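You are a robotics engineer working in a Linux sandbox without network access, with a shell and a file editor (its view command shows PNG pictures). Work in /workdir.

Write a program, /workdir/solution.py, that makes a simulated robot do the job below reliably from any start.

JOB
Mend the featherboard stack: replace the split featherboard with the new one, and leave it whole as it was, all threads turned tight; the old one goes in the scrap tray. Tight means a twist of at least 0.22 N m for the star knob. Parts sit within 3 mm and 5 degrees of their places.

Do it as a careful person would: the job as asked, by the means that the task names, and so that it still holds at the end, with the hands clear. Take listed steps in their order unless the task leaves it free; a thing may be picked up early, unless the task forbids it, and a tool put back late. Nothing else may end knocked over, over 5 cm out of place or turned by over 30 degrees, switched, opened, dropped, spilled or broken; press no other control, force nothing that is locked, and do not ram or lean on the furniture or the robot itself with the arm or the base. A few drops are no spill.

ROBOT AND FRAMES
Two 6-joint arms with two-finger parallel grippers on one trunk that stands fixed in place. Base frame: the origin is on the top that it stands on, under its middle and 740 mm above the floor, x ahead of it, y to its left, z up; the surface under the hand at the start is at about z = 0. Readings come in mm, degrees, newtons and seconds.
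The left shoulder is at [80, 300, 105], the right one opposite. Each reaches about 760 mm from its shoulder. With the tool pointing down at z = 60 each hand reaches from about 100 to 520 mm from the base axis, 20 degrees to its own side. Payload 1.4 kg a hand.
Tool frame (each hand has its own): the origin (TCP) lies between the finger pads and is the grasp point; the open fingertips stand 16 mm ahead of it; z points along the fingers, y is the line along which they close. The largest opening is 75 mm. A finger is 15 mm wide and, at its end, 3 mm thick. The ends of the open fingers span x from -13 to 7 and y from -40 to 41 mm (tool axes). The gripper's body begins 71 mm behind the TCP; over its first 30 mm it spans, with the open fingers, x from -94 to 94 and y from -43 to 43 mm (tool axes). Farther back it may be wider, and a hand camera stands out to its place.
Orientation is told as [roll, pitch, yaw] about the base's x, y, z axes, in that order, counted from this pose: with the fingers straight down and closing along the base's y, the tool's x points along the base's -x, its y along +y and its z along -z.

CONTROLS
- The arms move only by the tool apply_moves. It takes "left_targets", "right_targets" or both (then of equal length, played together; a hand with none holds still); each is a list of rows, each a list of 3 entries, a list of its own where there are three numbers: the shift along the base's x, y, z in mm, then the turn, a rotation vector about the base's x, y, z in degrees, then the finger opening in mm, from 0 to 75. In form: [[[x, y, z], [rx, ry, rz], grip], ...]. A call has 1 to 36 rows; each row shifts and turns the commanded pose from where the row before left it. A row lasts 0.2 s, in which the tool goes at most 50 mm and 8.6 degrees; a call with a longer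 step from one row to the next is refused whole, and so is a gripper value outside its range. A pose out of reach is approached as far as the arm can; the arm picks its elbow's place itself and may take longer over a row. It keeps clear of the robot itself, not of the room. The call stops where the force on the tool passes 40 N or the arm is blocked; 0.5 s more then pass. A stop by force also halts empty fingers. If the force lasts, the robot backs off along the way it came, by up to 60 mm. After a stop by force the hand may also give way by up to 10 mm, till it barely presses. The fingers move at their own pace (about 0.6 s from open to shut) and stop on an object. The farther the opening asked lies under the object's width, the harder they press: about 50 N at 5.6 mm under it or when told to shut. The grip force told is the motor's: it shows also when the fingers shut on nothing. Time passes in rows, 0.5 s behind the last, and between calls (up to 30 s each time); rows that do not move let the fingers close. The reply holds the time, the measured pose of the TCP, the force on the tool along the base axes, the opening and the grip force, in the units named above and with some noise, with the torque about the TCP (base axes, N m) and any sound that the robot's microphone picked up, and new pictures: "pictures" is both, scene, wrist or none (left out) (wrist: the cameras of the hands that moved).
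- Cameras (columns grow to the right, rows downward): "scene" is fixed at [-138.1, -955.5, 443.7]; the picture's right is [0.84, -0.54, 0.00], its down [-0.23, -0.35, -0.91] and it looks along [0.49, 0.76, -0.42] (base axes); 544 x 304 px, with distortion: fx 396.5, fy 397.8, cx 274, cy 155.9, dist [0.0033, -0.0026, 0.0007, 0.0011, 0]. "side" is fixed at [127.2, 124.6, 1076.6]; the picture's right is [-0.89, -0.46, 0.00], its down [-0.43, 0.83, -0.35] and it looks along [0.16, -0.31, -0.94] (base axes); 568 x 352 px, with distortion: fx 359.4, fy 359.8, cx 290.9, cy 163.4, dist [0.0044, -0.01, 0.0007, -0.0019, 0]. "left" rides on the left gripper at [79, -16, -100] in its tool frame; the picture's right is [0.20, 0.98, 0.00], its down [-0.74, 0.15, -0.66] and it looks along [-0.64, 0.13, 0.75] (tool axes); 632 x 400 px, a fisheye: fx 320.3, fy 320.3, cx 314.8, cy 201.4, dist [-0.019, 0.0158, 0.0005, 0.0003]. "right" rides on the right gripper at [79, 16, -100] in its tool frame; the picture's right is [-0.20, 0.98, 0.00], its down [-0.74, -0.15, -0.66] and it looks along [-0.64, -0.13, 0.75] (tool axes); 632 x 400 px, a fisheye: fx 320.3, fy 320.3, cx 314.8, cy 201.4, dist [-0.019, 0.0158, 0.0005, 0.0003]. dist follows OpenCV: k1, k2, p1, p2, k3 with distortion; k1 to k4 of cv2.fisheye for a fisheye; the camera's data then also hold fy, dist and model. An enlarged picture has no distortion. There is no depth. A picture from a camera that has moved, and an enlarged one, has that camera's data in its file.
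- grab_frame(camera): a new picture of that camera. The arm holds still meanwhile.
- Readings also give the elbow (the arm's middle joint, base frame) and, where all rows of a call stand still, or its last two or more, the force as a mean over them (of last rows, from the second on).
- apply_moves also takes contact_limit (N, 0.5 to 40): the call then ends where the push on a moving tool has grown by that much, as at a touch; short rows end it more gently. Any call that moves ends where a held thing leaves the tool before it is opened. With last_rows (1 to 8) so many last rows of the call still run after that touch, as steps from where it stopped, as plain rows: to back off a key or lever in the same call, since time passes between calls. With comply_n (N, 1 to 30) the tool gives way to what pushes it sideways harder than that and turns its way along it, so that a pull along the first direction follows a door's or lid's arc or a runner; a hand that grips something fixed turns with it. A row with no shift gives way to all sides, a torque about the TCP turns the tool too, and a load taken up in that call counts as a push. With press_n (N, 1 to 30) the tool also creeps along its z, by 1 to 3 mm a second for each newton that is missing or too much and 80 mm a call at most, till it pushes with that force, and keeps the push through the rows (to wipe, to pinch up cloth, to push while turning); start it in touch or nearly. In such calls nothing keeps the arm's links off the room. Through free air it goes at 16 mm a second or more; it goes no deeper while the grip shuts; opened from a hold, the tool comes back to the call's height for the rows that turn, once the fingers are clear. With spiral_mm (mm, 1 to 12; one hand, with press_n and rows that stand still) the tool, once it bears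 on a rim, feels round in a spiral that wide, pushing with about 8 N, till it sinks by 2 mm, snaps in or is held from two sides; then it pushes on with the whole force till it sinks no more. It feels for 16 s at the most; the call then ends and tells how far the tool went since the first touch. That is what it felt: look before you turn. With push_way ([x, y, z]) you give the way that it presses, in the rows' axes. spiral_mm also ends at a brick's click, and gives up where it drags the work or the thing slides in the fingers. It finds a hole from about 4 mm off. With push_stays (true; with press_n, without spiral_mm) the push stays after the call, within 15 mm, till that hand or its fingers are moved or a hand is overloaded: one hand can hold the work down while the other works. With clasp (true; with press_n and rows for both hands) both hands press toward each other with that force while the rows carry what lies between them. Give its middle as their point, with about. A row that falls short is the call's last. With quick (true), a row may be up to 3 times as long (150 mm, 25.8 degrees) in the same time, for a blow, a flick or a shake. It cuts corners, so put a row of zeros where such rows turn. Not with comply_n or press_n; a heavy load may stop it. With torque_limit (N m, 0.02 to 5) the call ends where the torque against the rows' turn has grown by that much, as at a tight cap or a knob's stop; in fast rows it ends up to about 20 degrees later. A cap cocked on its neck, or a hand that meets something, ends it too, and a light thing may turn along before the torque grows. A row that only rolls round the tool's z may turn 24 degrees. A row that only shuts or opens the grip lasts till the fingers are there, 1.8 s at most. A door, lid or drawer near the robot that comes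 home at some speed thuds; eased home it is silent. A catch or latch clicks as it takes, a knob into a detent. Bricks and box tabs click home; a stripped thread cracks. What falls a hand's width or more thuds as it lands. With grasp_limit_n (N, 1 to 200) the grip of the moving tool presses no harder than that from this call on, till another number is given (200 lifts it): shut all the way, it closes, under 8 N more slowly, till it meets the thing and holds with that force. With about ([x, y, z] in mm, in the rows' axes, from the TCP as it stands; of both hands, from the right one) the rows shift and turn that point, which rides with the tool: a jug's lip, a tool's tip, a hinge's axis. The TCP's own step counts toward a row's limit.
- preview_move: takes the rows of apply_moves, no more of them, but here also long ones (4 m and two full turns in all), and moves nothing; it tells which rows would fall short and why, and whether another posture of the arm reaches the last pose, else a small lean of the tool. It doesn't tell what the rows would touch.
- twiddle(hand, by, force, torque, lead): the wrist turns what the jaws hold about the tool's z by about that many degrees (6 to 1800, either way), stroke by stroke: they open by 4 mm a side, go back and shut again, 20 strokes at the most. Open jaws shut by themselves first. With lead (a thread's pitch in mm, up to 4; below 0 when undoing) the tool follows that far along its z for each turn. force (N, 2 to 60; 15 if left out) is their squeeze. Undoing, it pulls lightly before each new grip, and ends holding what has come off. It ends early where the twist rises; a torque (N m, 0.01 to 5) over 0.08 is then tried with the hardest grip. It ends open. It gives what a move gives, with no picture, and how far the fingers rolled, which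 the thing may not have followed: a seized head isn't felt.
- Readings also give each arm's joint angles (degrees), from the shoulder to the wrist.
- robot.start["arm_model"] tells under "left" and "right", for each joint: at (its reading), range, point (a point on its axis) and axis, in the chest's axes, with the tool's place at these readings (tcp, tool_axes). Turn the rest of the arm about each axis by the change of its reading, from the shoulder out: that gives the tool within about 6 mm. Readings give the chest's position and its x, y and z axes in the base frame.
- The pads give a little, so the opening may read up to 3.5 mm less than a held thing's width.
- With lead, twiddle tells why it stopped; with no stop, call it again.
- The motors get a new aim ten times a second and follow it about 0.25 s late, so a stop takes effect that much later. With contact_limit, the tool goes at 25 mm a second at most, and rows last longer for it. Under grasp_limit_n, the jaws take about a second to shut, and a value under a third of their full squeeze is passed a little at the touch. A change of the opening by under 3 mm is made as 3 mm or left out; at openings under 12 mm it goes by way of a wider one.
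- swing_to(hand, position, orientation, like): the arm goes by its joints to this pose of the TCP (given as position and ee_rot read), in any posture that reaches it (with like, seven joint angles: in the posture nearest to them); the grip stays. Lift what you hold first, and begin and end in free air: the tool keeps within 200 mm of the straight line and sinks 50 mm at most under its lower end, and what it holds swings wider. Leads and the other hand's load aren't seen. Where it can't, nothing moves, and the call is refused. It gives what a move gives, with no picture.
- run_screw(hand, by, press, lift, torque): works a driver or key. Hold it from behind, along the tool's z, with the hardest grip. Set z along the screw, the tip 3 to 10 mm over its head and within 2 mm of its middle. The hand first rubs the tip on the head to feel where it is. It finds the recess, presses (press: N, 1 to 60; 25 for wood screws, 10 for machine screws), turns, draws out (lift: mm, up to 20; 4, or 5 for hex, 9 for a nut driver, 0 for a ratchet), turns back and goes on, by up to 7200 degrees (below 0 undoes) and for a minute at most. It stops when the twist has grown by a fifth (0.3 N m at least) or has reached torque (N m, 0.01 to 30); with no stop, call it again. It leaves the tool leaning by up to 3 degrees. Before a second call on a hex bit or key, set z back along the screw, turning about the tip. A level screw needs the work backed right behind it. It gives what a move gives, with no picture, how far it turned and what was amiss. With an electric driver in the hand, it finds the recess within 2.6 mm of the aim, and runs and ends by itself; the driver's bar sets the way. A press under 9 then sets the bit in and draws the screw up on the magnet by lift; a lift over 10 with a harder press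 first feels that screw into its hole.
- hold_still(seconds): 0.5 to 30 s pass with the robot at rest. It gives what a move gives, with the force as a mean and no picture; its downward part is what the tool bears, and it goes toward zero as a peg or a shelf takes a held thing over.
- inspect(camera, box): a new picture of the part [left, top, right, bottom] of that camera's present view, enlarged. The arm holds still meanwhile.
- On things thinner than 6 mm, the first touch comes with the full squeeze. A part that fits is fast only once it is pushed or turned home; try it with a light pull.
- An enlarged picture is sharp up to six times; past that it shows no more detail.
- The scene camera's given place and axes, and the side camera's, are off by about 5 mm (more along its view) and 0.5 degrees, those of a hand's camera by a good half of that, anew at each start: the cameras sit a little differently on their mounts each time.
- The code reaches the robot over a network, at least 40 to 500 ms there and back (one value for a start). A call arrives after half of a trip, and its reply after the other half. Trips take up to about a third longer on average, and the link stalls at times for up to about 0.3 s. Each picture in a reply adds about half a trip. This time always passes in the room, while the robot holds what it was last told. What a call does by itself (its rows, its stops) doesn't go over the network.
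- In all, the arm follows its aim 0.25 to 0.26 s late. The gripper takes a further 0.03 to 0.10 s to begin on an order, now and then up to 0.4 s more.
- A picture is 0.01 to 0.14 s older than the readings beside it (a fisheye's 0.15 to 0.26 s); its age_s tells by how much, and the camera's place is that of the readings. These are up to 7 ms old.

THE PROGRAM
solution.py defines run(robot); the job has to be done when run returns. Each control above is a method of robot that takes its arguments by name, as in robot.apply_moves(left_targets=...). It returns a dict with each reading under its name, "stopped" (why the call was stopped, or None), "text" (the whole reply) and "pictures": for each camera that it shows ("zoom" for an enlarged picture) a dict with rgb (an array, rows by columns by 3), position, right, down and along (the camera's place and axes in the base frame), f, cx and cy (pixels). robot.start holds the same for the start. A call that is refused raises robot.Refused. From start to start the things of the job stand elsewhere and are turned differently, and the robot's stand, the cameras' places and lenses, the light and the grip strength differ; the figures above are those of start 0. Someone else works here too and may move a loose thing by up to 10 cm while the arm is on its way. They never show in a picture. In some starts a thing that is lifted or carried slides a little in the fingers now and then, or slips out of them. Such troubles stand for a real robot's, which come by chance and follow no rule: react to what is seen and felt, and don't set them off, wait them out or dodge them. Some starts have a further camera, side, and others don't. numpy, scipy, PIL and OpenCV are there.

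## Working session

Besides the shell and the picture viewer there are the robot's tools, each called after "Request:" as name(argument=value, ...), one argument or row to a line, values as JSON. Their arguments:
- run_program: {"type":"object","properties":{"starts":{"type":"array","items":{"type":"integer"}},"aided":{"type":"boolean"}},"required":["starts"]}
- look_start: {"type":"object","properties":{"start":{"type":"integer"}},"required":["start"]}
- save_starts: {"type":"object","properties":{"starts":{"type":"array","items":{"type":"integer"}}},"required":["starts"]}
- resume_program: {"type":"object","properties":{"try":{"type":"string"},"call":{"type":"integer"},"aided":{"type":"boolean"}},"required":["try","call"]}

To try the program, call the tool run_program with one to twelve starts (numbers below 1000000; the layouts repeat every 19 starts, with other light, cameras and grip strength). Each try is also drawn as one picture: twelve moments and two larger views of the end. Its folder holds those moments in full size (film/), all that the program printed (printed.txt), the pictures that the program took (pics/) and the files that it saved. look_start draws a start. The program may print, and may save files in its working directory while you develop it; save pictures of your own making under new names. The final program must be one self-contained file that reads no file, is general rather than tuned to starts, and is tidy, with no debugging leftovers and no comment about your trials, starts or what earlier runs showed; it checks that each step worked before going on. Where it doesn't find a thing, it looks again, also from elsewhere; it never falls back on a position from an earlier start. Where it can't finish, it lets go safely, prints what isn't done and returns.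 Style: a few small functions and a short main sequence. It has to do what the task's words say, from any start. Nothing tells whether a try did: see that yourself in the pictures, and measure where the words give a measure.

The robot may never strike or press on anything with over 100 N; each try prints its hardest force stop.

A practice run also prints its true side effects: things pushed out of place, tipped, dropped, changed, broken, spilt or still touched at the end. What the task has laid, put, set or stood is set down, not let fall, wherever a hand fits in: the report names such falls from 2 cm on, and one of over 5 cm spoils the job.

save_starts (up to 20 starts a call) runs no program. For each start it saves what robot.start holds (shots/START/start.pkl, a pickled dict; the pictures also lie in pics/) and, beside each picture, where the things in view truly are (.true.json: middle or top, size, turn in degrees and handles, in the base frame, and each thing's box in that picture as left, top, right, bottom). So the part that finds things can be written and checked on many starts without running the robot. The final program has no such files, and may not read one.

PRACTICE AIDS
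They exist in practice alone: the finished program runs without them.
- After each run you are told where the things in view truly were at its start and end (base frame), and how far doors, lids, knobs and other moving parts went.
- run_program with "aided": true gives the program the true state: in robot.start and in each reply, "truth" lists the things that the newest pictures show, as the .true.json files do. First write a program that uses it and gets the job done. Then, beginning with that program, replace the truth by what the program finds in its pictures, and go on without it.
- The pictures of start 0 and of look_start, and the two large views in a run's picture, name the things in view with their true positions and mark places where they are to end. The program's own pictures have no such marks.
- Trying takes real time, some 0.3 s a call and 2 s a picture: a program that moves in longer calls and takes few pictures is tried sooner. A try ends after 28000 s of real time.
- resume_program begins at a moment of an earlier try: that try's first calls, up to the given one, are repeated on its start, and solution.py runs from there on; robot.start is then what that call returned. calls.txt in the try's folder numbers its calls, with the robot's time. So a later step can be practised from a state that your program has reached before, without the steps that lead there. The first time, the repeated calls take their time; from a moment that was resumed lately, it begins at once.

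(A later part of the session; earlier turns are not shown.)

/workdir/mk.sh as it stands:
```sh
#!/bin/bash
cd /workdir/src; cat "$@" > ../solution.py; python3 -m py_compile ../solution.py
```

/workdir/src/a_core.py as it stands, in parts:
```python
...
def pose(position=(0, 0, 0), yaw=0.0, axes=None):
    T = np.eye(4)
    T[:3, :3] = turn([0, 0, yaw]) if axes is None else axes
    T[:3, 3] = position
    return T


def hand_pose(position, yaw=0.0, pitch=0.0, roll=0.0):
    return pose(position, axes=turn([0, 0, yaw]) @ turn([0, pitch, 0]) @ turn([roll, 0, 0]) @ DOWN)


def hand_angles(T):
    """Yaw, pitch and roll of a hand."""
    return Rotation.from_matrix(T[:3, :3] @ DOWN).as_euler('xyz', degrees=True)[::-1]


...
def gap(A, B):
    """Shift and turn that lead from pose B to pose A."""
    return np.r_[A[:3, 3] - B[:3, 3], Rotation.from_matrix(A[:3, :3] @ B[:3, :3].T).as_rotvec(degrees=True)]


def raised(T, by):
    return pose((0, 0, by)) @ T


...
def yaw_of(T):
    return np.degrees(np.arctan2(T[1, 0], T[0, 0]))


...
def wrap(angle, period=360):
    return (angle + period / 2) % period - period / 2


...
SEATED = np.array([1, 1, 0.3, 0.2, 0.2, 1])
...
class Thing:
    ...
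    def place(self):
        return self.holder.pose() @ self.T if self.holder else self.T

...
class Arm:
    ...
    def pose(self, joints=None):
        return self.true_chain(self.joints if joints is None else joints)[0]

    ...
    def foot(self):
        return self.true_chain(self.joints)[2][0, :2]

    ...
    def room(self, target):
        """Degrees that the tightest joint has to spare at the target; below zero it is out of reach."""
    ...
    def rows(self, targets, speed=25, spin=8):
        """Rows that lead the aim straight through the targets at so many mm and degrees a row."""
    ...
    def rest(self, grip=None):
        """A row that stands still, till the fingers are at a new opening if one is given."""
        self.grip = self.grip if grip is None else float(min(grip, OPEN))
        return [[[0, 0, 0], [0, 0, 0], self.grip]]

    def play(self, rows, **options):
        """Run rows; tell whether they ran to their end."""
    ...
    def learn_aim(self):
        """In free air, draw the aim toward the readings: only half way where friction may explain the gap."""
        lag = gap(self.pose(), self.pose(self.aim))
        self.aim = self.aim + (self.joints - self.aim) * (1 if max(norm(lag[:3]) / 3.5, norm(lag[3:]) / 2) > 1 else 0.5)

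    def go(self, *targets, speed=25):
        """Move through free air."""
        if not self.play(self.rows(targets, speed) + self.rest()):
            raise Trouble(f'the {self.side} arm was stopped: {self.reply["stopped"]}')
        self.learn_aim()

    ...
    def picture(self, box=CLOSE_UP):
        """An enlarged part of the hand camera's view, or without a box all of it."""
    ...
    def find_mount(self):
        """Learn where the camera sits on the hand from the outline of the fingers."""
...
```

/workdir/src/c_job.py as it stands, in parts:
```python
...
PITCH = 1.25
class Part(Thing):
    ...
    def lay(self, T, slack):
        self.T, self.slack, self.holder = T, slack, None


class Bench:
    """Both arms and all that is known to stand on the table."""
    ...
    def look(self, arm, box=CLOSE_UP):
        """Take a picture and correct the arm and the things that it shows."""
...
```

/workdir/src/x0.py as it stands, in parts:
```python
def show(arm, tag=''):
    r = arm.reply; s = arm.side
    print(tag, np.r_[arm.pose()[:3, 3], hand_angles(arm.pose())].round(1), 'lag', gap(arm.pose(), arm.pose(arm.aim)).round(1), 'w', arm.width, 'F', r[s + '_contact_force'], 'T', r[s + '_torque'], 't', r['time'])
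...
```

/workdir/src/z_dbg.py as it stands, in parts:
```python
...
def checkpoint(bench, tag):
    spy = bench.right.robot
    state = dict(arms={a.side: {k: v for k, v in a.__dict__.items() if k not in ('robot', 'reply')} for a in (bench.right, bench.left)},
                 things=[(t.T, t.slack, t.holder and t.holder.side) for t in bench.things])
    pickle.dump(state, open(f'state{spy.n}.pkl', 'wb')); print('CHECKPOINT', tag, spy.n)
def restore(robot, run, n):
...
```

```bash
cd /workdir && grep -E "^(peck|spiral|stopped|the right tool|  fit)" runs/012_start0/printed.txt | cut -c1-200
```

```text
  fit 1 at [  1.7 -40.2 106.3  90.5  -1.2   3. ] moved [ 0.4 -0.7 -0.1 -0.1 -0.  -0.1] [station 0.86/347] [new featherboard 0.94/17] [red featherboard 0.80/64] [clamp bar 0.99/76] [star knob 2 0.90/51
  fit 2 at [  0.7 -38.5 105.9  90.3  -1.6   3.1] moved [-0.1  0.3  0.1  0.   0.   0. ] [station 0.89/349] [new featherboard 1.00/16] [red featherboard 0.83/77] [clamp bar 0.99/82] [star knob 2 0.87/52
peck [0.  1.8] [  0.6 -38.1  75.9  -0.2  -0.5  61.7] [1.1, 0.4, 5.4]
peck [-1.4  1.8] [ -1.3 -38.5  75.9  -0.3  -0.7  61.7] [-0.3, 0.1, 5.4]
peck [-0.8 -0.3] [ -1.2 -40.1  75.8  -0.2  -0.6  61.8] [0.4, 0.7, 6.3]
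peck [ 1.3 -0.4] [  1.6 -41.3  75.3  -0.1  -0.1  61.9] [0.8, -0.6, 2.7]
peck [ 0.2 -1.9] [  0.8 -42.1  69.9  -0.2  -0.   62. ] [0.5, 1.6, 2.5]
peck [1.  0.2] [  0.9 -41.7  70.2  -0.3   0.3  61.8] [1.1, 0.9, 0.8]
peck [-0.7  1.2] [  0.9 -41.   70.1  -0.5   0.2  61.8] [1.3, 0.4, 0.0]
peck [-0.8 -0.2] [  0.8 -41.5  69.9  -0.4   0.2  62. ] [1.1, -0.3, 0.2]
peck [-1.5 -0.4] [ -0.9 -41.6  75.8  -0.4   0.2  61.8] [2.1, 0.3, 5.8]
peck [-1.2 -1. ] [  0.7 -41.4  70.6  -0.5  -0.   62. ] [0.9, 0.0, -0.4]
peck [ 1.  -0.9] [  1.  -41.9  70.   -0.3   0.3  61.9] [1.0, 0.6, 0.4]
peck [-0.1  1.9] [  0.9 -41.1  70.   -0.5   0.4  61.7] [-1.9, 0.0, 0.3]
peck [1.8 0.9] [  0.8 -40.6  71.3  -0.3   0.5  61.8] [0.7, 0.0, 0.0]
peck [ 0.2 -0.9] [  0.8 -41.9  71.8  -0.2   0.5  61.9] [-0.2, 0.5, -1.0]
peck [-1.4  1.9] [  0.2 -39.5  75.8  -0.5  -0.   61.8] [1.1, -0.5, 4.2]
peck [ 0.1 -1.5] [  1.5 -42.1  72.3  -0.3   0.3  62. ] [1.0, -0.5, 1.2]
peck [0.5 1.1] [  0.7 -41.5  71.5  -0.2   0.4  61.8] [0.0, -0.1, 0.5]
peck [0.5 1.7] [  1.3 -39.3  75.7  -0.4  -0.1  61.8] [0.2, 0.6, 3.4]
peck [-1.8  0.1] [ -0.9 -41.2  75.9  -0.3   0.   61.8] [0.5, -0.5, 4.1]
peck [-0.2 -1.8] [  0.6 -42.4  73.3  -0.3   0.1  61.9] [-0.2, -0.1, -0.5]
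peck [0.6 1.4] [  1.4 -40.3  74.7  -0.4   0.4  61.8] [0.8, 0.7, -0.6]
peck [ 0.4 -1. ] [  0.6 -42.1  71.8  -0.2   0.5  61.9] [0.5, -0.5, -0.1]
peck [1.4 0. ] [  1.9 -41.5  73.3  -0.2   0.4  61.9] [-1.1, 0.7, 0.3]
peck [0. 1.] [  1.5 -40.6  72.5  -0.2   0.4  61.8] [-0.7, 0.3, -0.1]
peck [-1.4  1.3] [  1.  -40.8  74.4  -0.4   0.2  61.8] [-1.2, -0.2, 0.1]
peck [0.7 1.1] [  2.9 -40.   75.5  -0.3   0.3  61.8] [0.1, -0.1, 1.9]
peck [-1.2  1.2] [  1.2 -40.6  75.3  -0.5   0.2  61.7] [1.0, -0.4, 1.0]
peck [-1.2 -1.7] [  1.4 -42.3  73.7  -0.3   0.3  62. ] [0.8, -0.2, 0.2]
peck [1.4 1.4] [  2.7 -38.8  75.6  -0.3   0.2  61.7] [1.3, -0.8, 3.5]
peck [ 1.5 -0.1] [  2.2 -40.8  75.2  -0.2   0.4  61.8] [0.2, -0.1, 1.7]
spiral (2.5, 0) [  2.3 -39.8  76.3  -0.1   0.   61.9] [  3.7 -39.9  75.1  -2.   -1.3  61.6] time: 762.3
the right tool went since the first touch: [0.3, 0.4, 0.0]
spiral (0, 2.5) [  0.1 -37.6  75.6   0.2  -0.1  61.7] [  1.5 -36.3  75.    1.3  -0.4  62. ] time: 787.8
the right tool went since the first touch: [0.2, 0.0, 0.0]
spiral (-2.5, 0) [ -1.9 -39.4  76.1   0.   -0.2  61.8] [ -0.7 -39.9  75.3  -0.4   1.5  60.9] time: 813.0
the right tool went since the first touch: [0.2, 0.2, 0.0]
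spiral (0, -3) [ -0.6 -43.1  75.9   0.5   0.1  61.8] [  0.7 -42.3  69.9   0.1   0.2  61.6] time: 823.5
the right tool went since the first touch: [1.0, 0.4, -6.2]
stopped in row 3 (right hand): it sank and bears again, or is held from two sides; the commanded pose is now the measured one
spiral (2, 2) [  2.2 -38.3  76.    0.    0.   61.6] [  3.6 -39.4  74.6  -3.1  -0.8  61.4] time: 845.9
the right tool went since the first touch: [0.3, 0.5, -0.1]
```

```bash
cd /workdir && cat > src/x9.py <<'EOF'
def where(arm, part):
    P = part.place(); return np.r_[P[:3, 3], gap(P, np.eye(4))[3:]].round(1)

def run(robot):
    bench = restore(robot, '011_start0', 153); arm = bench.right
    knob = bench.knobs[0]
    start = hand_angles(arm.pose())[0]
    z = arm.pose()[2, 3]
    def at(angle, rise, spin=8):
        return arm.rows([hand_pose((0, -40, z + rise), start + angle)], 25, spin) + arm.rest()
    for k in range(22):
        ok = arm.play(at(0, -4) + at(-180, -4), torque_limit=0.2)
        show(arm, f'turned {k}')
        if not ok:
            print(arm.reply['text'])
            break
        z -= PITCH / 2
        if k in (0, 1, 2):
            arm.play(at(-180, 8)); show(arm, 'pulled')
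        arm.play(at(-180, 0) + arm.rest(56)); show(arm, 'opened')
        arm.play(at(0, 0, 16), quick=True); arm.learn_aim()
        arm.play(at(0, 0) + arm.rest(0)); show(arm, 'shut')
    checkpoint(bench, 'stop')
    angle = wrap(hand_angles(arm.pose())[0] - start + 90) - 90
    for k in range(12):
        angle -= 4
        arm.play(at(angle, 0) + arm.rest()); show(arm, 'tighten')
        if arm.twist > 0.6: break
    knob.lay(pose((0, -40, 60), yaw_of(knob.place())), SEATED * (1, 1, 5, 1, 1, 10))
    arm.play(arm.rows([arm.pose()]) + arm.rest() + arm.rest(56)); show(arm, 'opened')
    arm.go(raised(arm.pose(), 35)); bench.look(arm); print(knob.T[:3, 3])
    checkpoint(bench, 'knob tight')
EOF
./mk.sh a_core.py c_job.py x0.py x9.py z_dbg.py
```

```text
(no output)
```

Request:
resume_program(
  try="011_start0",
  call=369,
  aided=true,
)

```text
start 0: the program ran to its end; ended at 664 s after 16 calls; force stops 0; side effects: none; picture: runs/013_start0/film.png
truly, at the start (base frame, mm): new featherboard middle [327.0, -47.0, 7.0], turned -3.0 degrees; spacer block middle [350.0, -250.0, 29.0], turned -90.0 degrees; red featherboard middle [359.0, -250.0, 45.0], turned -90.0 degrees; clamp bar middle [350.0, -250.0, 56.0], turned -90.0 degrees; star knob middle [350.0, -210.0, 73.0], turned -90.0 degrees; star knob middle [350.0, -290.0, 73.0], turned -90.0 degrees; split featherboard middle [359.0, -250.0, 13.0], turned -90.0 degrees; scrap tray top [345.0, -540.0, 4.0], turned -90.0 degrees; scrap tray middle [345.0, -540.0, 16.0], turned -90.0 degrees; leaflet middle [706.0, -225.0, 133.0], turned -88.0 degrees
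truly, at the end (base frame, mm): new featherboard middle [360.0, -250.0, 13.0], turned -90.0 degrees; spacer block middle [351.0, -250.0, 29.0], turned -90.0 degrees; red featherboard middle [360.0, -250.0, 45.0], turned -90.0 degrees; clamp bar middle [351.0, -249.0, 56.0], turned 90.0 degrees; star knob middle [278.0, -191.0, 13.0], turned 83.0 degrees; star knob middle [350.0, -290.0, 81.0], turned 109.0 degrees; split featherboard middle [346.0, -540.0, 11.0], turned -89.0 degrees; scrap tray top [342.0, -540.0, 4.0], turned -90.0 degrees; scrap tray middle [342.0, -540.0, 16.0], turned -90.0 degrees; leaflet middle [706.0, -225.0, 133.0], turned -88.0 degrees
low a turn about the tool's z of: [210.0, -30.0]
chest position: [-0.1, -0.1, 105.1]
chest axes: [[1.0, 0.0, 0.0], [0.0, 1.0, 0.0], [0.0, 0.0, 1.0]]
stopped in row 3 (right hand): the torque grew by the amount asked; the commanded pose is now the measured one
CHECKPOINT stop 1
tighten [ -0.  -39.2  95.1  87.1  -0.2   0.2] lag [-0.   0.8 -0.5  0.2  0.1  0.5] w 37.4 F [2.0, -0.9, -0.9] T [0.14, 0.54, 0.0] t 647.8
tighten [  0.  -39.9  95.   83.4  -0.2   0.2] lag [ 0.   0.1 -0.5  0.2  0.2  0.8] w 37.4 F [0.6, -0.5, -1.1] T [0.03, 0.27, 0.02] t 649.0
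tighten [  0.  -39.7  95.1  79.5  -0.1   0.2] lag [ 0.   0.3 -0.5  0.1  0.2  0.8] w 37.4 F [1.0, -0.3, -0.7] T [0.15, 0.44, 0.02] t 650.2
tighten [ -0.  -39.8  95.2  75.4   0.    0.2] lag [-0.   0.2 -0.4  0.   0.2  0.8] w 37.4 F [2.2, -0.7, -0.1] T [0.23, 0.29, 0.05] t 651.4
tighten [ -0.1 -40.2  94.9  71.9   0.1   0.1] lag [-0.1 -0.2 -0.7 -0.1  0.1  1.3] w 37.4 F [1.2, -0.6, -1.2] T [0.08, 0.35, 0.02] t 652.6
tighten [ -0.2 -39.8  94.8  67.6   0.    0.2] lag [-0.2  0.2 -0.8  0.   0.2  1. ] w 37.4 F [1.2, -2.2, -1.0] T [0.16, 0.33, 0.03] t 653.8
tighten [ -0.2 -39.8  94.8  63.6   0.1   0.2] lag [-0.2  0.2 -0.7  0.   0.2  1. ] w 37.4 F [1.1, -0.5, -0.3] T [0.16, 0.38, 0.03] t 655.0
tighten [ -0.3 -39.8  94.9  59.5   0.1   0.2] lag [-0.3  0.2 -0.7 -0.   0.2  0.9] w 37.4 F [1.8, -1.2, -1.9] T [0.17, 0.36, 0.02] t 656.2
tighten [ -0.2 -39.8  94.8  55.4   0.1   0.1] lag [-0.2  0.2 -0.8  0.   0.2  0.8] w 37.4 F [0.9, -0.7, -0.8] T [0.18, 0.41, 0.01] t 657.5
tighten [ -0.3 -39.6  94.7  51.2   0.2   0.1] lag [-0.3  0.4 -0.8 -0.   0.2  0.6] w 37.4 F [-0.5, -0.9, -0.3] T [0.28, 0.32, 0.08] t 658.6
tighten [ -0.3 -39.7  94.8  47.6   0.    0.1] lag [-0.3  0.3 -0.8  0.   0.1  0.9] w 37.4 F [2.4, -1.0, -0.1] T [0.21, 0.55, 0.02] t 659.9
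tighten [ -0.3 -39.8  94.9  43.3   0.1   0. ] lag [-0.3  0.2 -0.7 -0.   0.1  0.6] w 37.4 F [0.6, -0.7, -0.7] T [0.29, 0.2, 0.05] t 661.1
opened [ -0.6 -39.3  94.8  43.3   0.1   0.1] lag [-0.2  0.5 -0.   0.1  0.1 -0. ] w 56.6 F [0.3, 0.3, 0.0] T [0.0, 0.0, 0.0] t 662.5
  fit 1 at [ -1.1 -40.  127.8  43.3   0.1   0.2] moved [-0.2 -0.3  0.   0.  -0.2  0.1] [station 0.86/434] [new featherboard 0.97/37] [spacer 0.71/42 [ 0.7  0.1  0.   0.  -0.   0.2]] [red featherboard 0.96/89] [clamp bar 0.73/49 [ 2.3 -0.1  0.1  0.   0.  -0. ]] [star knob 1 0.68/74 [ 1.3  1.6  3.7 -0.  -0.   4.1]] [star knob 2 0.78/46 [-0.8  0.3  0.   0.   0.  -0.3]]
[  1.32075231 -38.42414699  63.65125363]
CHECKPOINT knob tight 16
```

```bash
cd /workdir && grep -vE "^(left_|chest|right_[^tm])" runs/013_start0/printed.txt | cut -c1-220
```

```text
  call 1 apply_moves STOPPED: stopped in row 3 (right hand): the torque grew by the amount asked; the commanded pose is now the measured one
turned 0 [  0.  -39.8  95.   90.6  -0.7   0.5] lag [0. 0. 0. 0. 0. 0.] w 37.4 F [0.0, 0.0, 0.2] T [-0.01, 0.12, 0.01] t 646.6
time: 646.6
right_torque: [-0.01, 0.12, 0.01]
right joints allow a turn about the tool's z of: [210.0, -30.0]
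stopped in row 3 (right hand): the torque grew by the amount asked; the commanded pose is now the measured one
CHECKPOINT stop 1
tighten [ -0.  -39.2  95.1  87.1  -0.2   0.2] lag [-0.   0.8 -0.5  0.2  0.1  0.5] w 37.4 F [2.0, -0.9, -0.9] T [0.14, 0.54, 0.0] t 647.8
tighten [  0.  -39.9  95.   83.4  -0.2   0.2] lag [ 0.   0.1 -0.5  0.2  0.2  0.8] w 37.4 F [0.6, -0.5, -1.1] T [0.03, 0.27, 0.02] t 649.0
tighten [  0.  -39.7  95.1  79.5  -0.1   0.2] lag [ 0.   0.3 -0.5  0.1  0.2  0.8] w 37.4 F [1.0, -0.3, -0.7] T [0.15, 0.44, 0.02] t 650.2
tighten [ -0.  -39.8  95.2  75.4   0.    0.2] lag [-0.   0.2 -0.4  0.   0.2  0.8] w 37.4 F [2.2, -0.7, -0.1] T [0.23, 0.29, 0.05] t 651.4
tighten [ -0.1 -40.2  94.9  71.9   0.1   0.1] lag [-0.1 -0.2 -0.7 -0.1  0.1  1.3] w 37.4 F [1.2, -0.6, -1.2] T [0.08, 0.35, 0.02] t 652.6
tighten [ -0.2 -39.8  94.8  67.6   0.    0.2] lag [-0.2  0.2 -0.8  0.   0.2  1. ] w 37.4 F [1.2, -2.2, -1.0] T [0.16, 0.33, 0.03] t 653.8
tighten [ -0.2 -39.8  94.8  63.6   0.1   0.2] lag [-0.2  0.2 -0.7  0.   0.2  1. ] w 37.4 F [1.1, -0.5, -0.3] T [0.16, 0.38, 0.03] t 655.0
tighten [ -0.3 -39.8  94.9  59.5   0.1   0.2] lag [-0.3  0.2 -0.7 -0.   0.2  0.9] w 37.4 F [1.8, -1.2, -1.9] T [0.17, 0.36, 0.02] t 656.2
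tighten [ -0.2 -39.8  94.8  55.4   0.1   0.1] lag [-0.2  0.2 -0.8  0.   0.2  0.8] w 37.4 F [0.9, -0.7, -0.8] T [0.18, 0.41, 0.01] t 657.5
tighten [ -0.3 -39.6  94.7  51.2   0.2   0.1] lag [-0.3  0.4 -0.8 -0.   0.2  0.6] w 37.4 F [-0.5, -0.9, -0.3] T [0.28, 0.32, 0.08] t 658.6
tighten [ -0.3 -39.7  94.8  47.6   0.    0.1] lag [-0.3  0.3 -0.8  0.   0.1  0.9] w 37.4 F [2.4, -1.0, -0.1] T [0.21, 0.55, 0.02] t 659.9
tighten [ -0.3 -39.8  94.9  43.3   0.1   0. ] lag [-0.3  0.2 -0.7 -0.   0.1  0.6] w 37.4 F [0.6, -0.7, -0.7] T [0.29, 0.2, 0.05] t 661.1
opened [ -0.6 -39.3  94.8  43.3   0.1   0.1] lag [-0.2  0.5 -0.   0.1  0.1 -0. ] w 56.6 F [0.3, 0.3, 0.0] T [0.0, 0.0, 0.0] t 662.5
  fit 1 at [ -1.1 -40.  127.8  43.3   0.1   0.2] moved [-0.2 -0.3  0.   0.  -0.2  0.1] [station 0.86/434] [new featherboard 0.97/37] [spacer 0.71/42 [ 0.7  0.1  0.   0.  -0.   0.2]] [red featherboard 0.96/89] [clamp bar 
[  1.32075231 -38.42414699  63.65125363]
CHECKPOINT knob tight 16
```

```bash
cd /workdir && python3 - <<'EOF'
s=open('src/x9.py').read()
s=s.replace("ok = arm.play(at(0, -4) + at(-180, -4), torque_limit=0.2)","arm.play(at(0, -4))\n        ok = arm.play(at(-180, -4), torque_limit=0.2)")
s=s.replace("print(arm.reply['text'])","pass")
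open('src/x9.py','w').write(s)
EOF
./mk.sh a_core.py c_job.py x0.py x9.py z_dbg.py
```

```text
(no output)
```

Request:
resume_program(
  try="011_start0",
  call=369,
  aided=true,
)

```text
start 0: the program ran to its end; ended at 819 s after 76 calls; force stops 0; side effects: none; picture: runs/014_start0/film.png
truly, at the start (base frame, mm): new featherboard middle [327.0, -47.0, 7.0], turned -3.0 degrees; spacer block middle [350.0, -250.0, 29.0], turned -90.0 degrees; red featherboard middle [359.0, -250.0, 45.0], turned -90.0 degrees; clamp bar middle [350.0, -250.0, 56.0], turned -90.0 degrees; star knob middle [350.0, -210.0, 73.0], turned -90.0 degrees; star knob middle [350.0, -290.0, 73.0], turned -90.0 degrees; split featherboard middle [359.0, -250.0, 13.0], turned -90.0 degrees; scrap tray top [345.0, -540.0, 4.0], turned -90.0 degrees; scrap tray middle [345.0, -540.0, 16.0], turned -90.0 degrees; leaflet middle [706.0, -225.0, 133.0], turned -88.0 degrees
truly, at the end (base frame, mm): new featherboard middle [360.0, -250.0, 13.0], turned -90.0 degrees; spacer block middle [351.0, -250.0, 29.0], turned -90.0 degrees; red featherboard middle [360.0, -250.0, 45.0], turned -90.0 degrees; clamp bar middle [351.0, -249.0, 56.0], turned 90.0 degrees; star knob middle [278.0, -191.0, 13.0], turned 83.0 degrees; star knob middle [350.0, -290.0, 73.0], turned 117.0 degrees; split featherboard middle [346.0, -540.0, 11.0], turned -89.0 degrees; scrap tray top [342.0, -540.0, 4.0], turned -90.0 degrees; scrap tray middle [342.0, -540.0, 16.0], turned -90.0 degrees; leaflet middle [706.0, -225.0, 133.0], turned -88.0 degrees
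-39.2  88.5  90.8  -0.1   0. ] lag [-0.1  0.8 -0.2  0.1  0.   0.3] w 36.6 F [1.0, 0.2, -0.1] T [0.0, 0.11, -0.01] t 790.0
turned 11 [  0.8 -40.6  87.9 -89.   -0.1  -0.1] lag [ 0.8 -0.6  3.2 -0.1  0.1  0.5] w 36.6 F [2.6, 0.5, 2.4] T [-0.12, 0.35, 0.03] t 796.9
opened [  0.8 -40.2  88.1 -89.1  -0.1  -0.1] lag [ 0.8 -0.2 -0.  -0.1  0.1  0.4] w 55.9 F [0.0, 0.2, -1.2] T [0.0, 0.02, 0.02] t 798.3
shut [ -0.2 -40.3  88.   90.6   0.   -0.2] lag [-0.2 -0.3 -0.  -0.  -0.2  0.1] w 36.6 F [-0.5, -1.0, -0.2] T [0.08, 0.24, 0.05] t 803.3
  call 65 apply_moves STOPPED: stopped in row 4 (right hand): the torque grew by the amount asked; the commanded pose is now the measured one
turned 12 [ -0.7 -41.   88.1  65.5   0.5  -0.4] lag [0. 0. 0. 0. 0. 0.] w 36.6 F [-0.4, 1.1, 0.0] T [-0.15, -0.2, -0.01] t 806.2
CHECKPOINT stop 65
tighten [ -0.9 -41.2  87.8  63.4   0.5  -0.4] lag [-0.9 -1.2 -0.3 -0.6 -0.1  1.9] w 36.6 F [0.0, -1.0, -0.1] T [0.17, 0.22, 0.14] t 807.4
tighten [ -1.  -41.3  87.8  59.6   0.5  -0.2] lag [-1.  -1.3 -0.2 -0.5  0.   2.1] w 36.6 F [-1.1, -1.3, -0.1] T [0.17, 0.23, 0.18] t 808.6
tighten [ -1.  -41.2  87.8  56.2   0.7  -0.1] lag [-1.  -1.2 -0.3 -0.6  0.3  2.7] w 36.6 F [0.5, -1.1, 0.8] T [-0.03, 0.04, 0.25] t 809.8
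tighten [ -0.9 -41.1  88.   52.8   0.9  -0.1] lag [-0.9 -1.1 -0.1 -0.7  0.5  3.3] w 36.6 F [0.2, -0.1, 0.8] T [-0.08, 0.03, 0.42] t 811.0
tighten [ -1.  -41.3  87.9  49.8   0.7  -0.1] lag [-1.  -1.3 -0.1 -0.6  0.4  4.3] w 36.6 F [-0.2, 0.0, -1.5] T [-0.07, 0.05, 0.47] t 812.2
tighten [ -0.9 -41.4  88.   46.1   0.7  -0.2] lag [-0.9 -1.4 -0.1 -0.6  0.4  4.6] w 36.6 F [0.0, 0.3, -0.1] T [-0.12, -0.08, 0.5] t 813.4
tighten [ -1.2 -41.4  88.   42.7   0.7  -0.1] lag [-1.2 -1.4 -0.1 -0.6  0.5  5.2] w 37.0 F [-0.9, -1.1, -0.1] T [-0.19, 0.03, 0.6] t 814.6
tighten [ -1.1 -41.2  87.9  39.    0.9  -0.2] lag [-1.1 -1.2 -0.1 -0.7  0.6  5.5] w 37.0 F [0.3, -0.2, 0.2] T [-0.14, 0.0, 0.73] t 815.9
opened [ -1.3 -40.7  88.1  39.3   0.9  -0.2] lag [-0.2  0.6  0.1  0.   0.   0.3] w 55.9 F [-0.6, -0.5, 0.7] T [-0.02, 0.01, 0.0] t 817.3
  fit 1 at [ -1.  -40.4 120.8  39.4   1.2  -0.1] moved [ 0.4 -0.5  0.2 -0.  -0.2 -0. ] [station 0.84/440] [new featherboard 0.88/59 [-0.7 -0.   0.   0.   0.   0.2]] [spacer 0.79/42 [ 0.6  0.1  0.   0.  -0.   0.2]] [red featherboard 0.90/94] [clamp bar 0.55/62] [star knob 1 0.77/87 [-0.5  0.2  0.1 -0.  -0.  16. ]] [star knob 2 0.70/37 [-1.   0.5  0.   0.   0.  -0.4]]
[ -0.47279434 -39.83215947  60.10025297]
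CHECKPOINT knob tight 76
```

```bash
cd /workdir && grep -vE "^(left_|chest|right_[^tm])" runs/014_start0/printed.txt | cut -c1-220
```

```text
turned 0 [  0.6 -40.   94.6 -88.6  -0.2  -0.3] lag [ 0.6 -0.   3.  -0.2  0.3  0.8] w 37.4 F [0.2, 0.9, 1.4] T [-0.1, -0.06, 0.01] t 651.9
pulled [ -0.2 -39.5  95.1 -88.6  -0.2  -0.6] lag [-0.2  0.5 -7.8 -0.2  0.6  0.8] w 37.4 F [-3.0, 2.1, -8.1] T [-0.03, -0.64, -0.05] t 652.9
opened [  0.5 -41.3  94.9 -88.9  -0.2  -0.4] lag [ 0.5 -1.3 -0.1 -0.2  0.4  0.5] w 56.6 F [0.1, 0.2, 0.5] T [-0.01, 0.01, 0.0] t 654.3
shut [  0.2 -39.7  95.9  90.5   0.1   0.1] lag [ 0.2  0.3  1.  -0.1  0.1 -0. ] w 37.4 F [-0.4, -0.8, 0.0] T [0.0, 0.1, -0.03] t 659.6
turned 1 [  0.6 -39.4  94.8 -89.1  -0.   -0.2] lag [ 0.6  0.6  3.9 -0.   0.2  0.4] w 37.4 F [3.1, 1.0, 3.1] T [-0.19, 0.64, 0.02] t 666.1
pulled [ -0.  -39.   95.6 -89.2  -0.   -0.5] lag [-0.   1.  -6.7 -0.   0.5  0.2] w 37.4 F [0.0, 1.7, -5.4] T [0.03, 0.01, 0.0] t 667.1
opened [  0.5 -39.6  95.2 -89.3  -0.   -0.3] lag [ 0.5  0.4  0.9 -0.   0.3  0.2] w 56.2 F [0.5, 1.1, -0.4] T [0.0, 0.0, 0.0] t 668.3
shut [ -0.1 -40.2  94.2  90.8   0.    0.1] lag [-0.1 -0.2 -0.1 -0.   0.1  0.3] w 37.4 F [1.5, -0.4, -0.1] T [-0.04, 0.14, -0.02] t 673.4
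turned 2 [  0.8 -39.4  93.6 -88.9  -0.3  -0.3] lag [ 0.8  0.6  3.3 -0.3  0.3  0.5] w 37.4 F [1.5, 0.7, 2.0] T [-0.09, 0.43, 0.06] t 679.9
pulled [ -0.2 -39.2  94.3 -88.9  -0.2  -0.6] lag [-0.2  0.8 -7.4 -0.2  0.6  0.5] w 37.4 F [-0.3, 2.3, -6.9] T [-0.02, 0.03, -0.03] t 680.9
opened [  0.8 -41.3  94.  -89.5  -0.   -0.3] lag [ 0.8 -1.3  0.3 -0.   0.3 -0. ] w 56.2 F [-0.8, -0.2, 0.0] T [0.02, 0.0, 0.05] t 682.3
shut [ -0.1 -40.5  93.9  90.7   0.   -0.1] lag [-0.1 -0.5  0.2 -0.  -0.1  0.2] w 37.4 F [0.4, 0.8, 1.2] T [0.0, 0.03, -0.02] t 687.5
turned 3 [  0.7 -39.4  93.2 -89.4  -0.   -0.1] lag [ 0.7  0.6  3.5 -0.   0.1  0.1] w 37.4 F [1.8, 0.4, 3.7] T [-0.17, 0.68, -0.03] t 693.9
opened [  0.5 -40.4  93.4 -89.5   0.1  -0.2] lag [ 0.5 -0.4  0.4  0.1  0.2 -0. ] w 56.2 F [0.3, -0.4, 0.5] T [0.0, -0.02, -0.02] t 695.3
shut [  0.  -40.5  92.5  90.5  -0.   -0. ] lag [ 0.  -0.5 -0.6  0.  -0.  -0. ] w 37.0 F [0.2, 1.2, -0.9] T [-0.03, 0.02, -0.02] t 700.6
turned 4 [  0.6 -39.7  91.9 -88.8  -0.1  -0.1] lag [ 0.6  0.3  2.8 -0.1  0.1  0.7] w 37.4 F [1.3, 1.5, 1.8] T [-0.28, 0.24, -0.02] t 707.1
opened [  0.3 -39.7  92.7 -89.   -0.1  -0.1] lag [ 0.3  0.3  0.2 -0.1  0.1  0.5] w 56.2 F [-0.2, -0.5, 0.2] T [0.02, -0.04, 0.02] t 708.5
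shut [ -0.  -40.6  92.4  90.6  -0.1  -0.2] lag [-0.  -0.6 -0.1  0.1 -0.2  0.1] w 37.0 F [-0.6, 0.2, -0.1] T [0.06, -0.04, 0.07] t 713.2
turned 5 [  0.6 -38.2  92.1 -88.9   0.    0.2] lag [ 0.6  1.8  3.6  0.  -0.2  0.6] w 37.0 F [2.9, 1.8, 3.8] T [-0.25, 0.69, 0.03] t 719.7
opened [ -1.2 -38.7  92.2 -88.9  -0.   -0.4] lag [-1.2  1.3  0.4 -0.   0.4  0.6] w 55.9 F [-0.8, 0.3, 0.3] T [0.01, -0.01, -0.01] t 721.1
shut [ -0.1 -39.5  92.1  90.8  -0.2  -0.2] lag [-0.1  0.5  0.3  0.2 -0.2  0.3] w 36.6 F [-0.5, -0.1, -0.3] T [0.01, -0.03, 0.04] t 726.2
turned 6 [  0.6 -40.2  91.4 -89.   -0.1   0. ] lag [ 0.6 -0.2  3.6 -0.1 -0.   0.5] w 36.6 F [1.3, 1.8, 3.0] T [-0.27, 0.27, 0.05] t 732.7
opened [  0.6 -39.8  91.6 -89.2  -0.    0. ] lag [ 0.6  0.2  0.4 -0.  -0.   0.3] w 55.9 F [0.5, 1.0, 0.0] T [-0.02, 0.02, -0.01] t 734.1
shut [  0.  -40.9  92.2  90.6   0.   -0.1] lag [ 0.  -0.9  1.  -0.  -0.1  0.1] w 36.6 F [-0.4, 0.7, 0.3] T [0.0, 0.04, -0.05] t 738.7
turned 7 [  0.8 -38.6  91.5 -88.8   0.2  -0.3] lag [0.8 1.4 4.3 0.2 0.3 0.7] w 36.6 F [0.9, 0.6, 2.6] T [-0.22, -0.11, 0.01] t 745.1
opened [  0.4 -39.4  91.9 -89.    0.3  -0.4] lag [0.4 0.6 1.3 0.3 0.4 0.5] w 55.9 F [0.5, 0.0, 0.2] T [-0.03, 0.05, -0.01] t 746.6
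shut [ -0.2 -40.   90.3  90.7  -0.    0.1] lag [-0.2  0.  -0.3  0.   0.1  0.2] w 36.6 F [0.5, -0.2, -0.4] T [0.03, 0.14, -0.03] t 751.7
turned 8 [  0.8 -39.2  89.9 -88.9  -0.2  -0.3] lag [ 0.8  0.8  3.4 -0.2  0.3  0.5] w 36.6 F [-0.3, 0.2, 0.4] T [-0.04, -0.19, -0.01] t 758.1
opened [  0.2 -39.9  90.7 -89.   -0.1  -0.5] lag [ 0.2  0.1  0.7 -0.1  0.5  0.4] w 55.9 F [-0.3, -0.1, -1.3] T [-0.01, -0.01, -0.03] t 759.6
shut [ -0.1 -39.5  90.7  90.6   0.1  -0. ] lag [-0.1  0.5  0.8 -0.1 -0.   0.1] w 36.6 F [0.6, -0.9, -0.9] T [0.08, 0.0, 0.0] t 764.3
turned 9 [  0.7 -38.4  90.  -88.9  -0.3  -0.2] lag [ 0.7  1.6  4.1 -0.3  0.1  0.5] w 36.6 F [2.6, -2.2, 4.8] T [0.15, 0.57, 0.04] t 771.0
opened [  0.5 -39.8  90.4 -89.2  -0.2  -0.2] lag [ 0.5  0.2  1.1 -0.2  0.2  0.3] w 55.9 F [0.1, -0.1, 0.1] T [-0.01, -0.05, -0.03] t 772.4
shut [  0.2 -39.2  88.8  90.5  -0.1  -0. ] lag [ 0.2  0.8 -0.5  0.1 -0.  -0. ] w 36.6 F [1.5, -0.9, -0.2] T [0.08, 0.39, 0.07] t 777.0
turned 10 [  0.8 -39.7  88.2 -89.3  -0.2  -0.1] lag [ 0.8  0.3  2.9 -0.2  0.   0.2] w 36.6 F [-0.1, -0.5, 2.0] T [-0.11, -0.06, -0.06] t 783.5
opened [  0.1 -39.3  88.9 -89.1  -0.3  -0.2] lag [ 0.1  0.7  0.2 -0.3  0.2  0.3] w 55.9 F [-0.2, -0.4, -0.5] T [0.0, -0.04, -0.02] t 784.9
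shut [ -0.1 -39.2  88.5  90.8  -0.1   0. ] lag [-0.1  0.8 -0.2  0.1  0.   0.3] w 36.6 F [1.0, 0.2, -0.1] T [0.0, 0.11, -0.01] t 790.0
turned 11 [  0.8 -40.6  87.9 -89.   -0.1  -0.1] lag [ 0.8 -0.6  3.2 -0.1  0.1  0.5] w 36.6 F [2.6, 0.5, 2.4] T [-0.12, 0.35, 0.03] t 796.9
opened [  0.8 -40.2  88.1 -89.1  -0.1  -0.1] lag [ 0.8 -0.2 -0.  -0.1  0.1  0.4] w 55.9 F [0.0, 0.2, -1.2] T [0.0, 0.02, 0.02] t 798.3
shut [ -0.2 -40.3  88.   90.6   0.   -0.2] lag [-0.2 -0.3 -0.  -0.  -0.2  0.1] w 36.6 F [-0.5, -1.0, -0.2] T [0.08, 0.24, 0.05] t 803.3
  call 65 apply_moves STOPPED: stopped in row 4 (right hand): the torque grew by the amount asked; the commanded pose is now the measured one
turned 12 [ -0.7 -41.   88.1  65.5   0.5  -0.4] lag [0. 0. 0. 0. 0. 0.] w 36.6 F [-0.4, 1.1, 0.0] T [-0.15, -0.2, -0.01] t 806.2
CHECKPOINT stop 65
tighten [ -0.9 -41.2  87.8  63.4   0.5  -0.4] lag [-0.9 -1.2 -0.3 -0.6 -0.1  1.9] w 36.6 F [0.0, -1.0, -0.1] T [0.17, 0.22, 0.14] t 807.4
tighten [ -1.  -41.3  87.8  59.6   0.5  -0.2] lag [-1.  -1.3 -0.2 -0.5  0.   2.1] w 36.6 F [-1.1, -1.3, -0.1] T [0.17, 0.23, 0.18] t 808.6
tighten [ -1.  -41.2  87.8  56.2   0.7  -0.1] lag [-1.  -1.2 -0.3 -0.6  0.3  2.7] w 36.6 F [0.5, -1.1, 0.8] T [-0.03, 0.04, 0.25] t 809.8
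tighten [ -0.9 -41.1  88.   52.8   0.9  -0.1] lag [-0.9 -1.1 -0.1 -0.7  0.5  3.3] w 36.6 F [0.2, -0.1, 0.8] T [-0.08, 0.03, 0.42] t 811.0
tighten [ -1.  -41.3  87.9  49.8   0.7  -0.1] lag [-1.  -1.3 -0.1 -0.6  0.4  4.3] w 36.6 F [-0.2, 0.0, -1.5] T [-0.07, 0.05, 0.47] t 812.2
tighten [ -0.9 -41.4  88.   46.1   0.7  -0.2] lag [-0.9 -1.4 -0.1 -0.6  0.4  4.6] w 36.6 F [0.0, 0.3, -0.1] T [-0.12, -0.08, 0.5] t 813.4
tighten [ -1.2 -41.4  88.   42.7   0.7  -0.1] lag [-1.2 -1.4 -0.1 -0.6  0.5  5.2] w 37.0 F [-0.9, -1.1, -0.1] T [-0.19, 0.03, 0.6] t 814.6
tighten [ -1.1 -41.2  87.9  39.    0.9  -0.2] lag [-1.1 -1.2 -0.1 -0.7  0.6  5.5] w 37.0 F [0.3, -0.2, 0.2] T [-0.14, 0.0, 0.73] t 815.9
opened [ -1.3 -40.7  88.1  39.3   0.9  -0.2] lag [-0.2  0.6  0.1  0.   0.   0.3] w 55.9 F [-0.6, -0.5, 0.7] T [-0.02, 0.01, 0.0] t 817.3
  fit 1 at [ -1.  -40.4 120.8  39.4   1.2  -0.1] moved [ 0.4 -0.5  0.2 -0.  -0.2 -0. ] [station 0.84/440] [new featherboard 0.88/59 [-0.7 -0.   0.   0.   0.   0.2]] [spacer 0.79/42 [ 0.6  0.1  0.   0.  -0.   0.2]] [red f
[ -0.47279434 -39.83215947  60.10025297]
CHECKPOINT knob tight 76
```

```bash
cd /workdir && cat > src/x10.py <<'EOF'
def run(robot):
    bench = Bench(robot); arm = bench.right
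    tr = {t['name']: t for t in robot.start['truth'] if 'centre' in t}
    y0 = tr['scrap tray']['centre'][1] + 290 if 'scrap tray' in tr else -250
    def vantage(arm, bearing, r, z=135):
        a = np.radians(bearing)
        return hand_pose((*(arm.foot() + r * np.array([np.cos(a), np.sin(a)])), z), bearing)
    arm.go(raised(arm.pose(), 15), vantage(arm, 0, 130, 125)); print(arm.find_mount(), arm.mount[:3, 3])
    arm.go(vantage(arm, 10, 280)); arm.picture(None)
    for yaw in (-60, 60):
        arm.go(hand_pose((350, y0 - 20, 125), yaw)); arm.picture()
    for b, r in ((15, 170), (50, 200), (50, 340), (-40, 340), (-30, 200)):
        T = vantage(arm, b, r); print(b, r, arm.room(T))
        arm.go(T); arm.picture(None)
EOF
./mk.sh a_core.py c_job.py x0.py x10.py z_dbg.py
```

```text
(no output)
```

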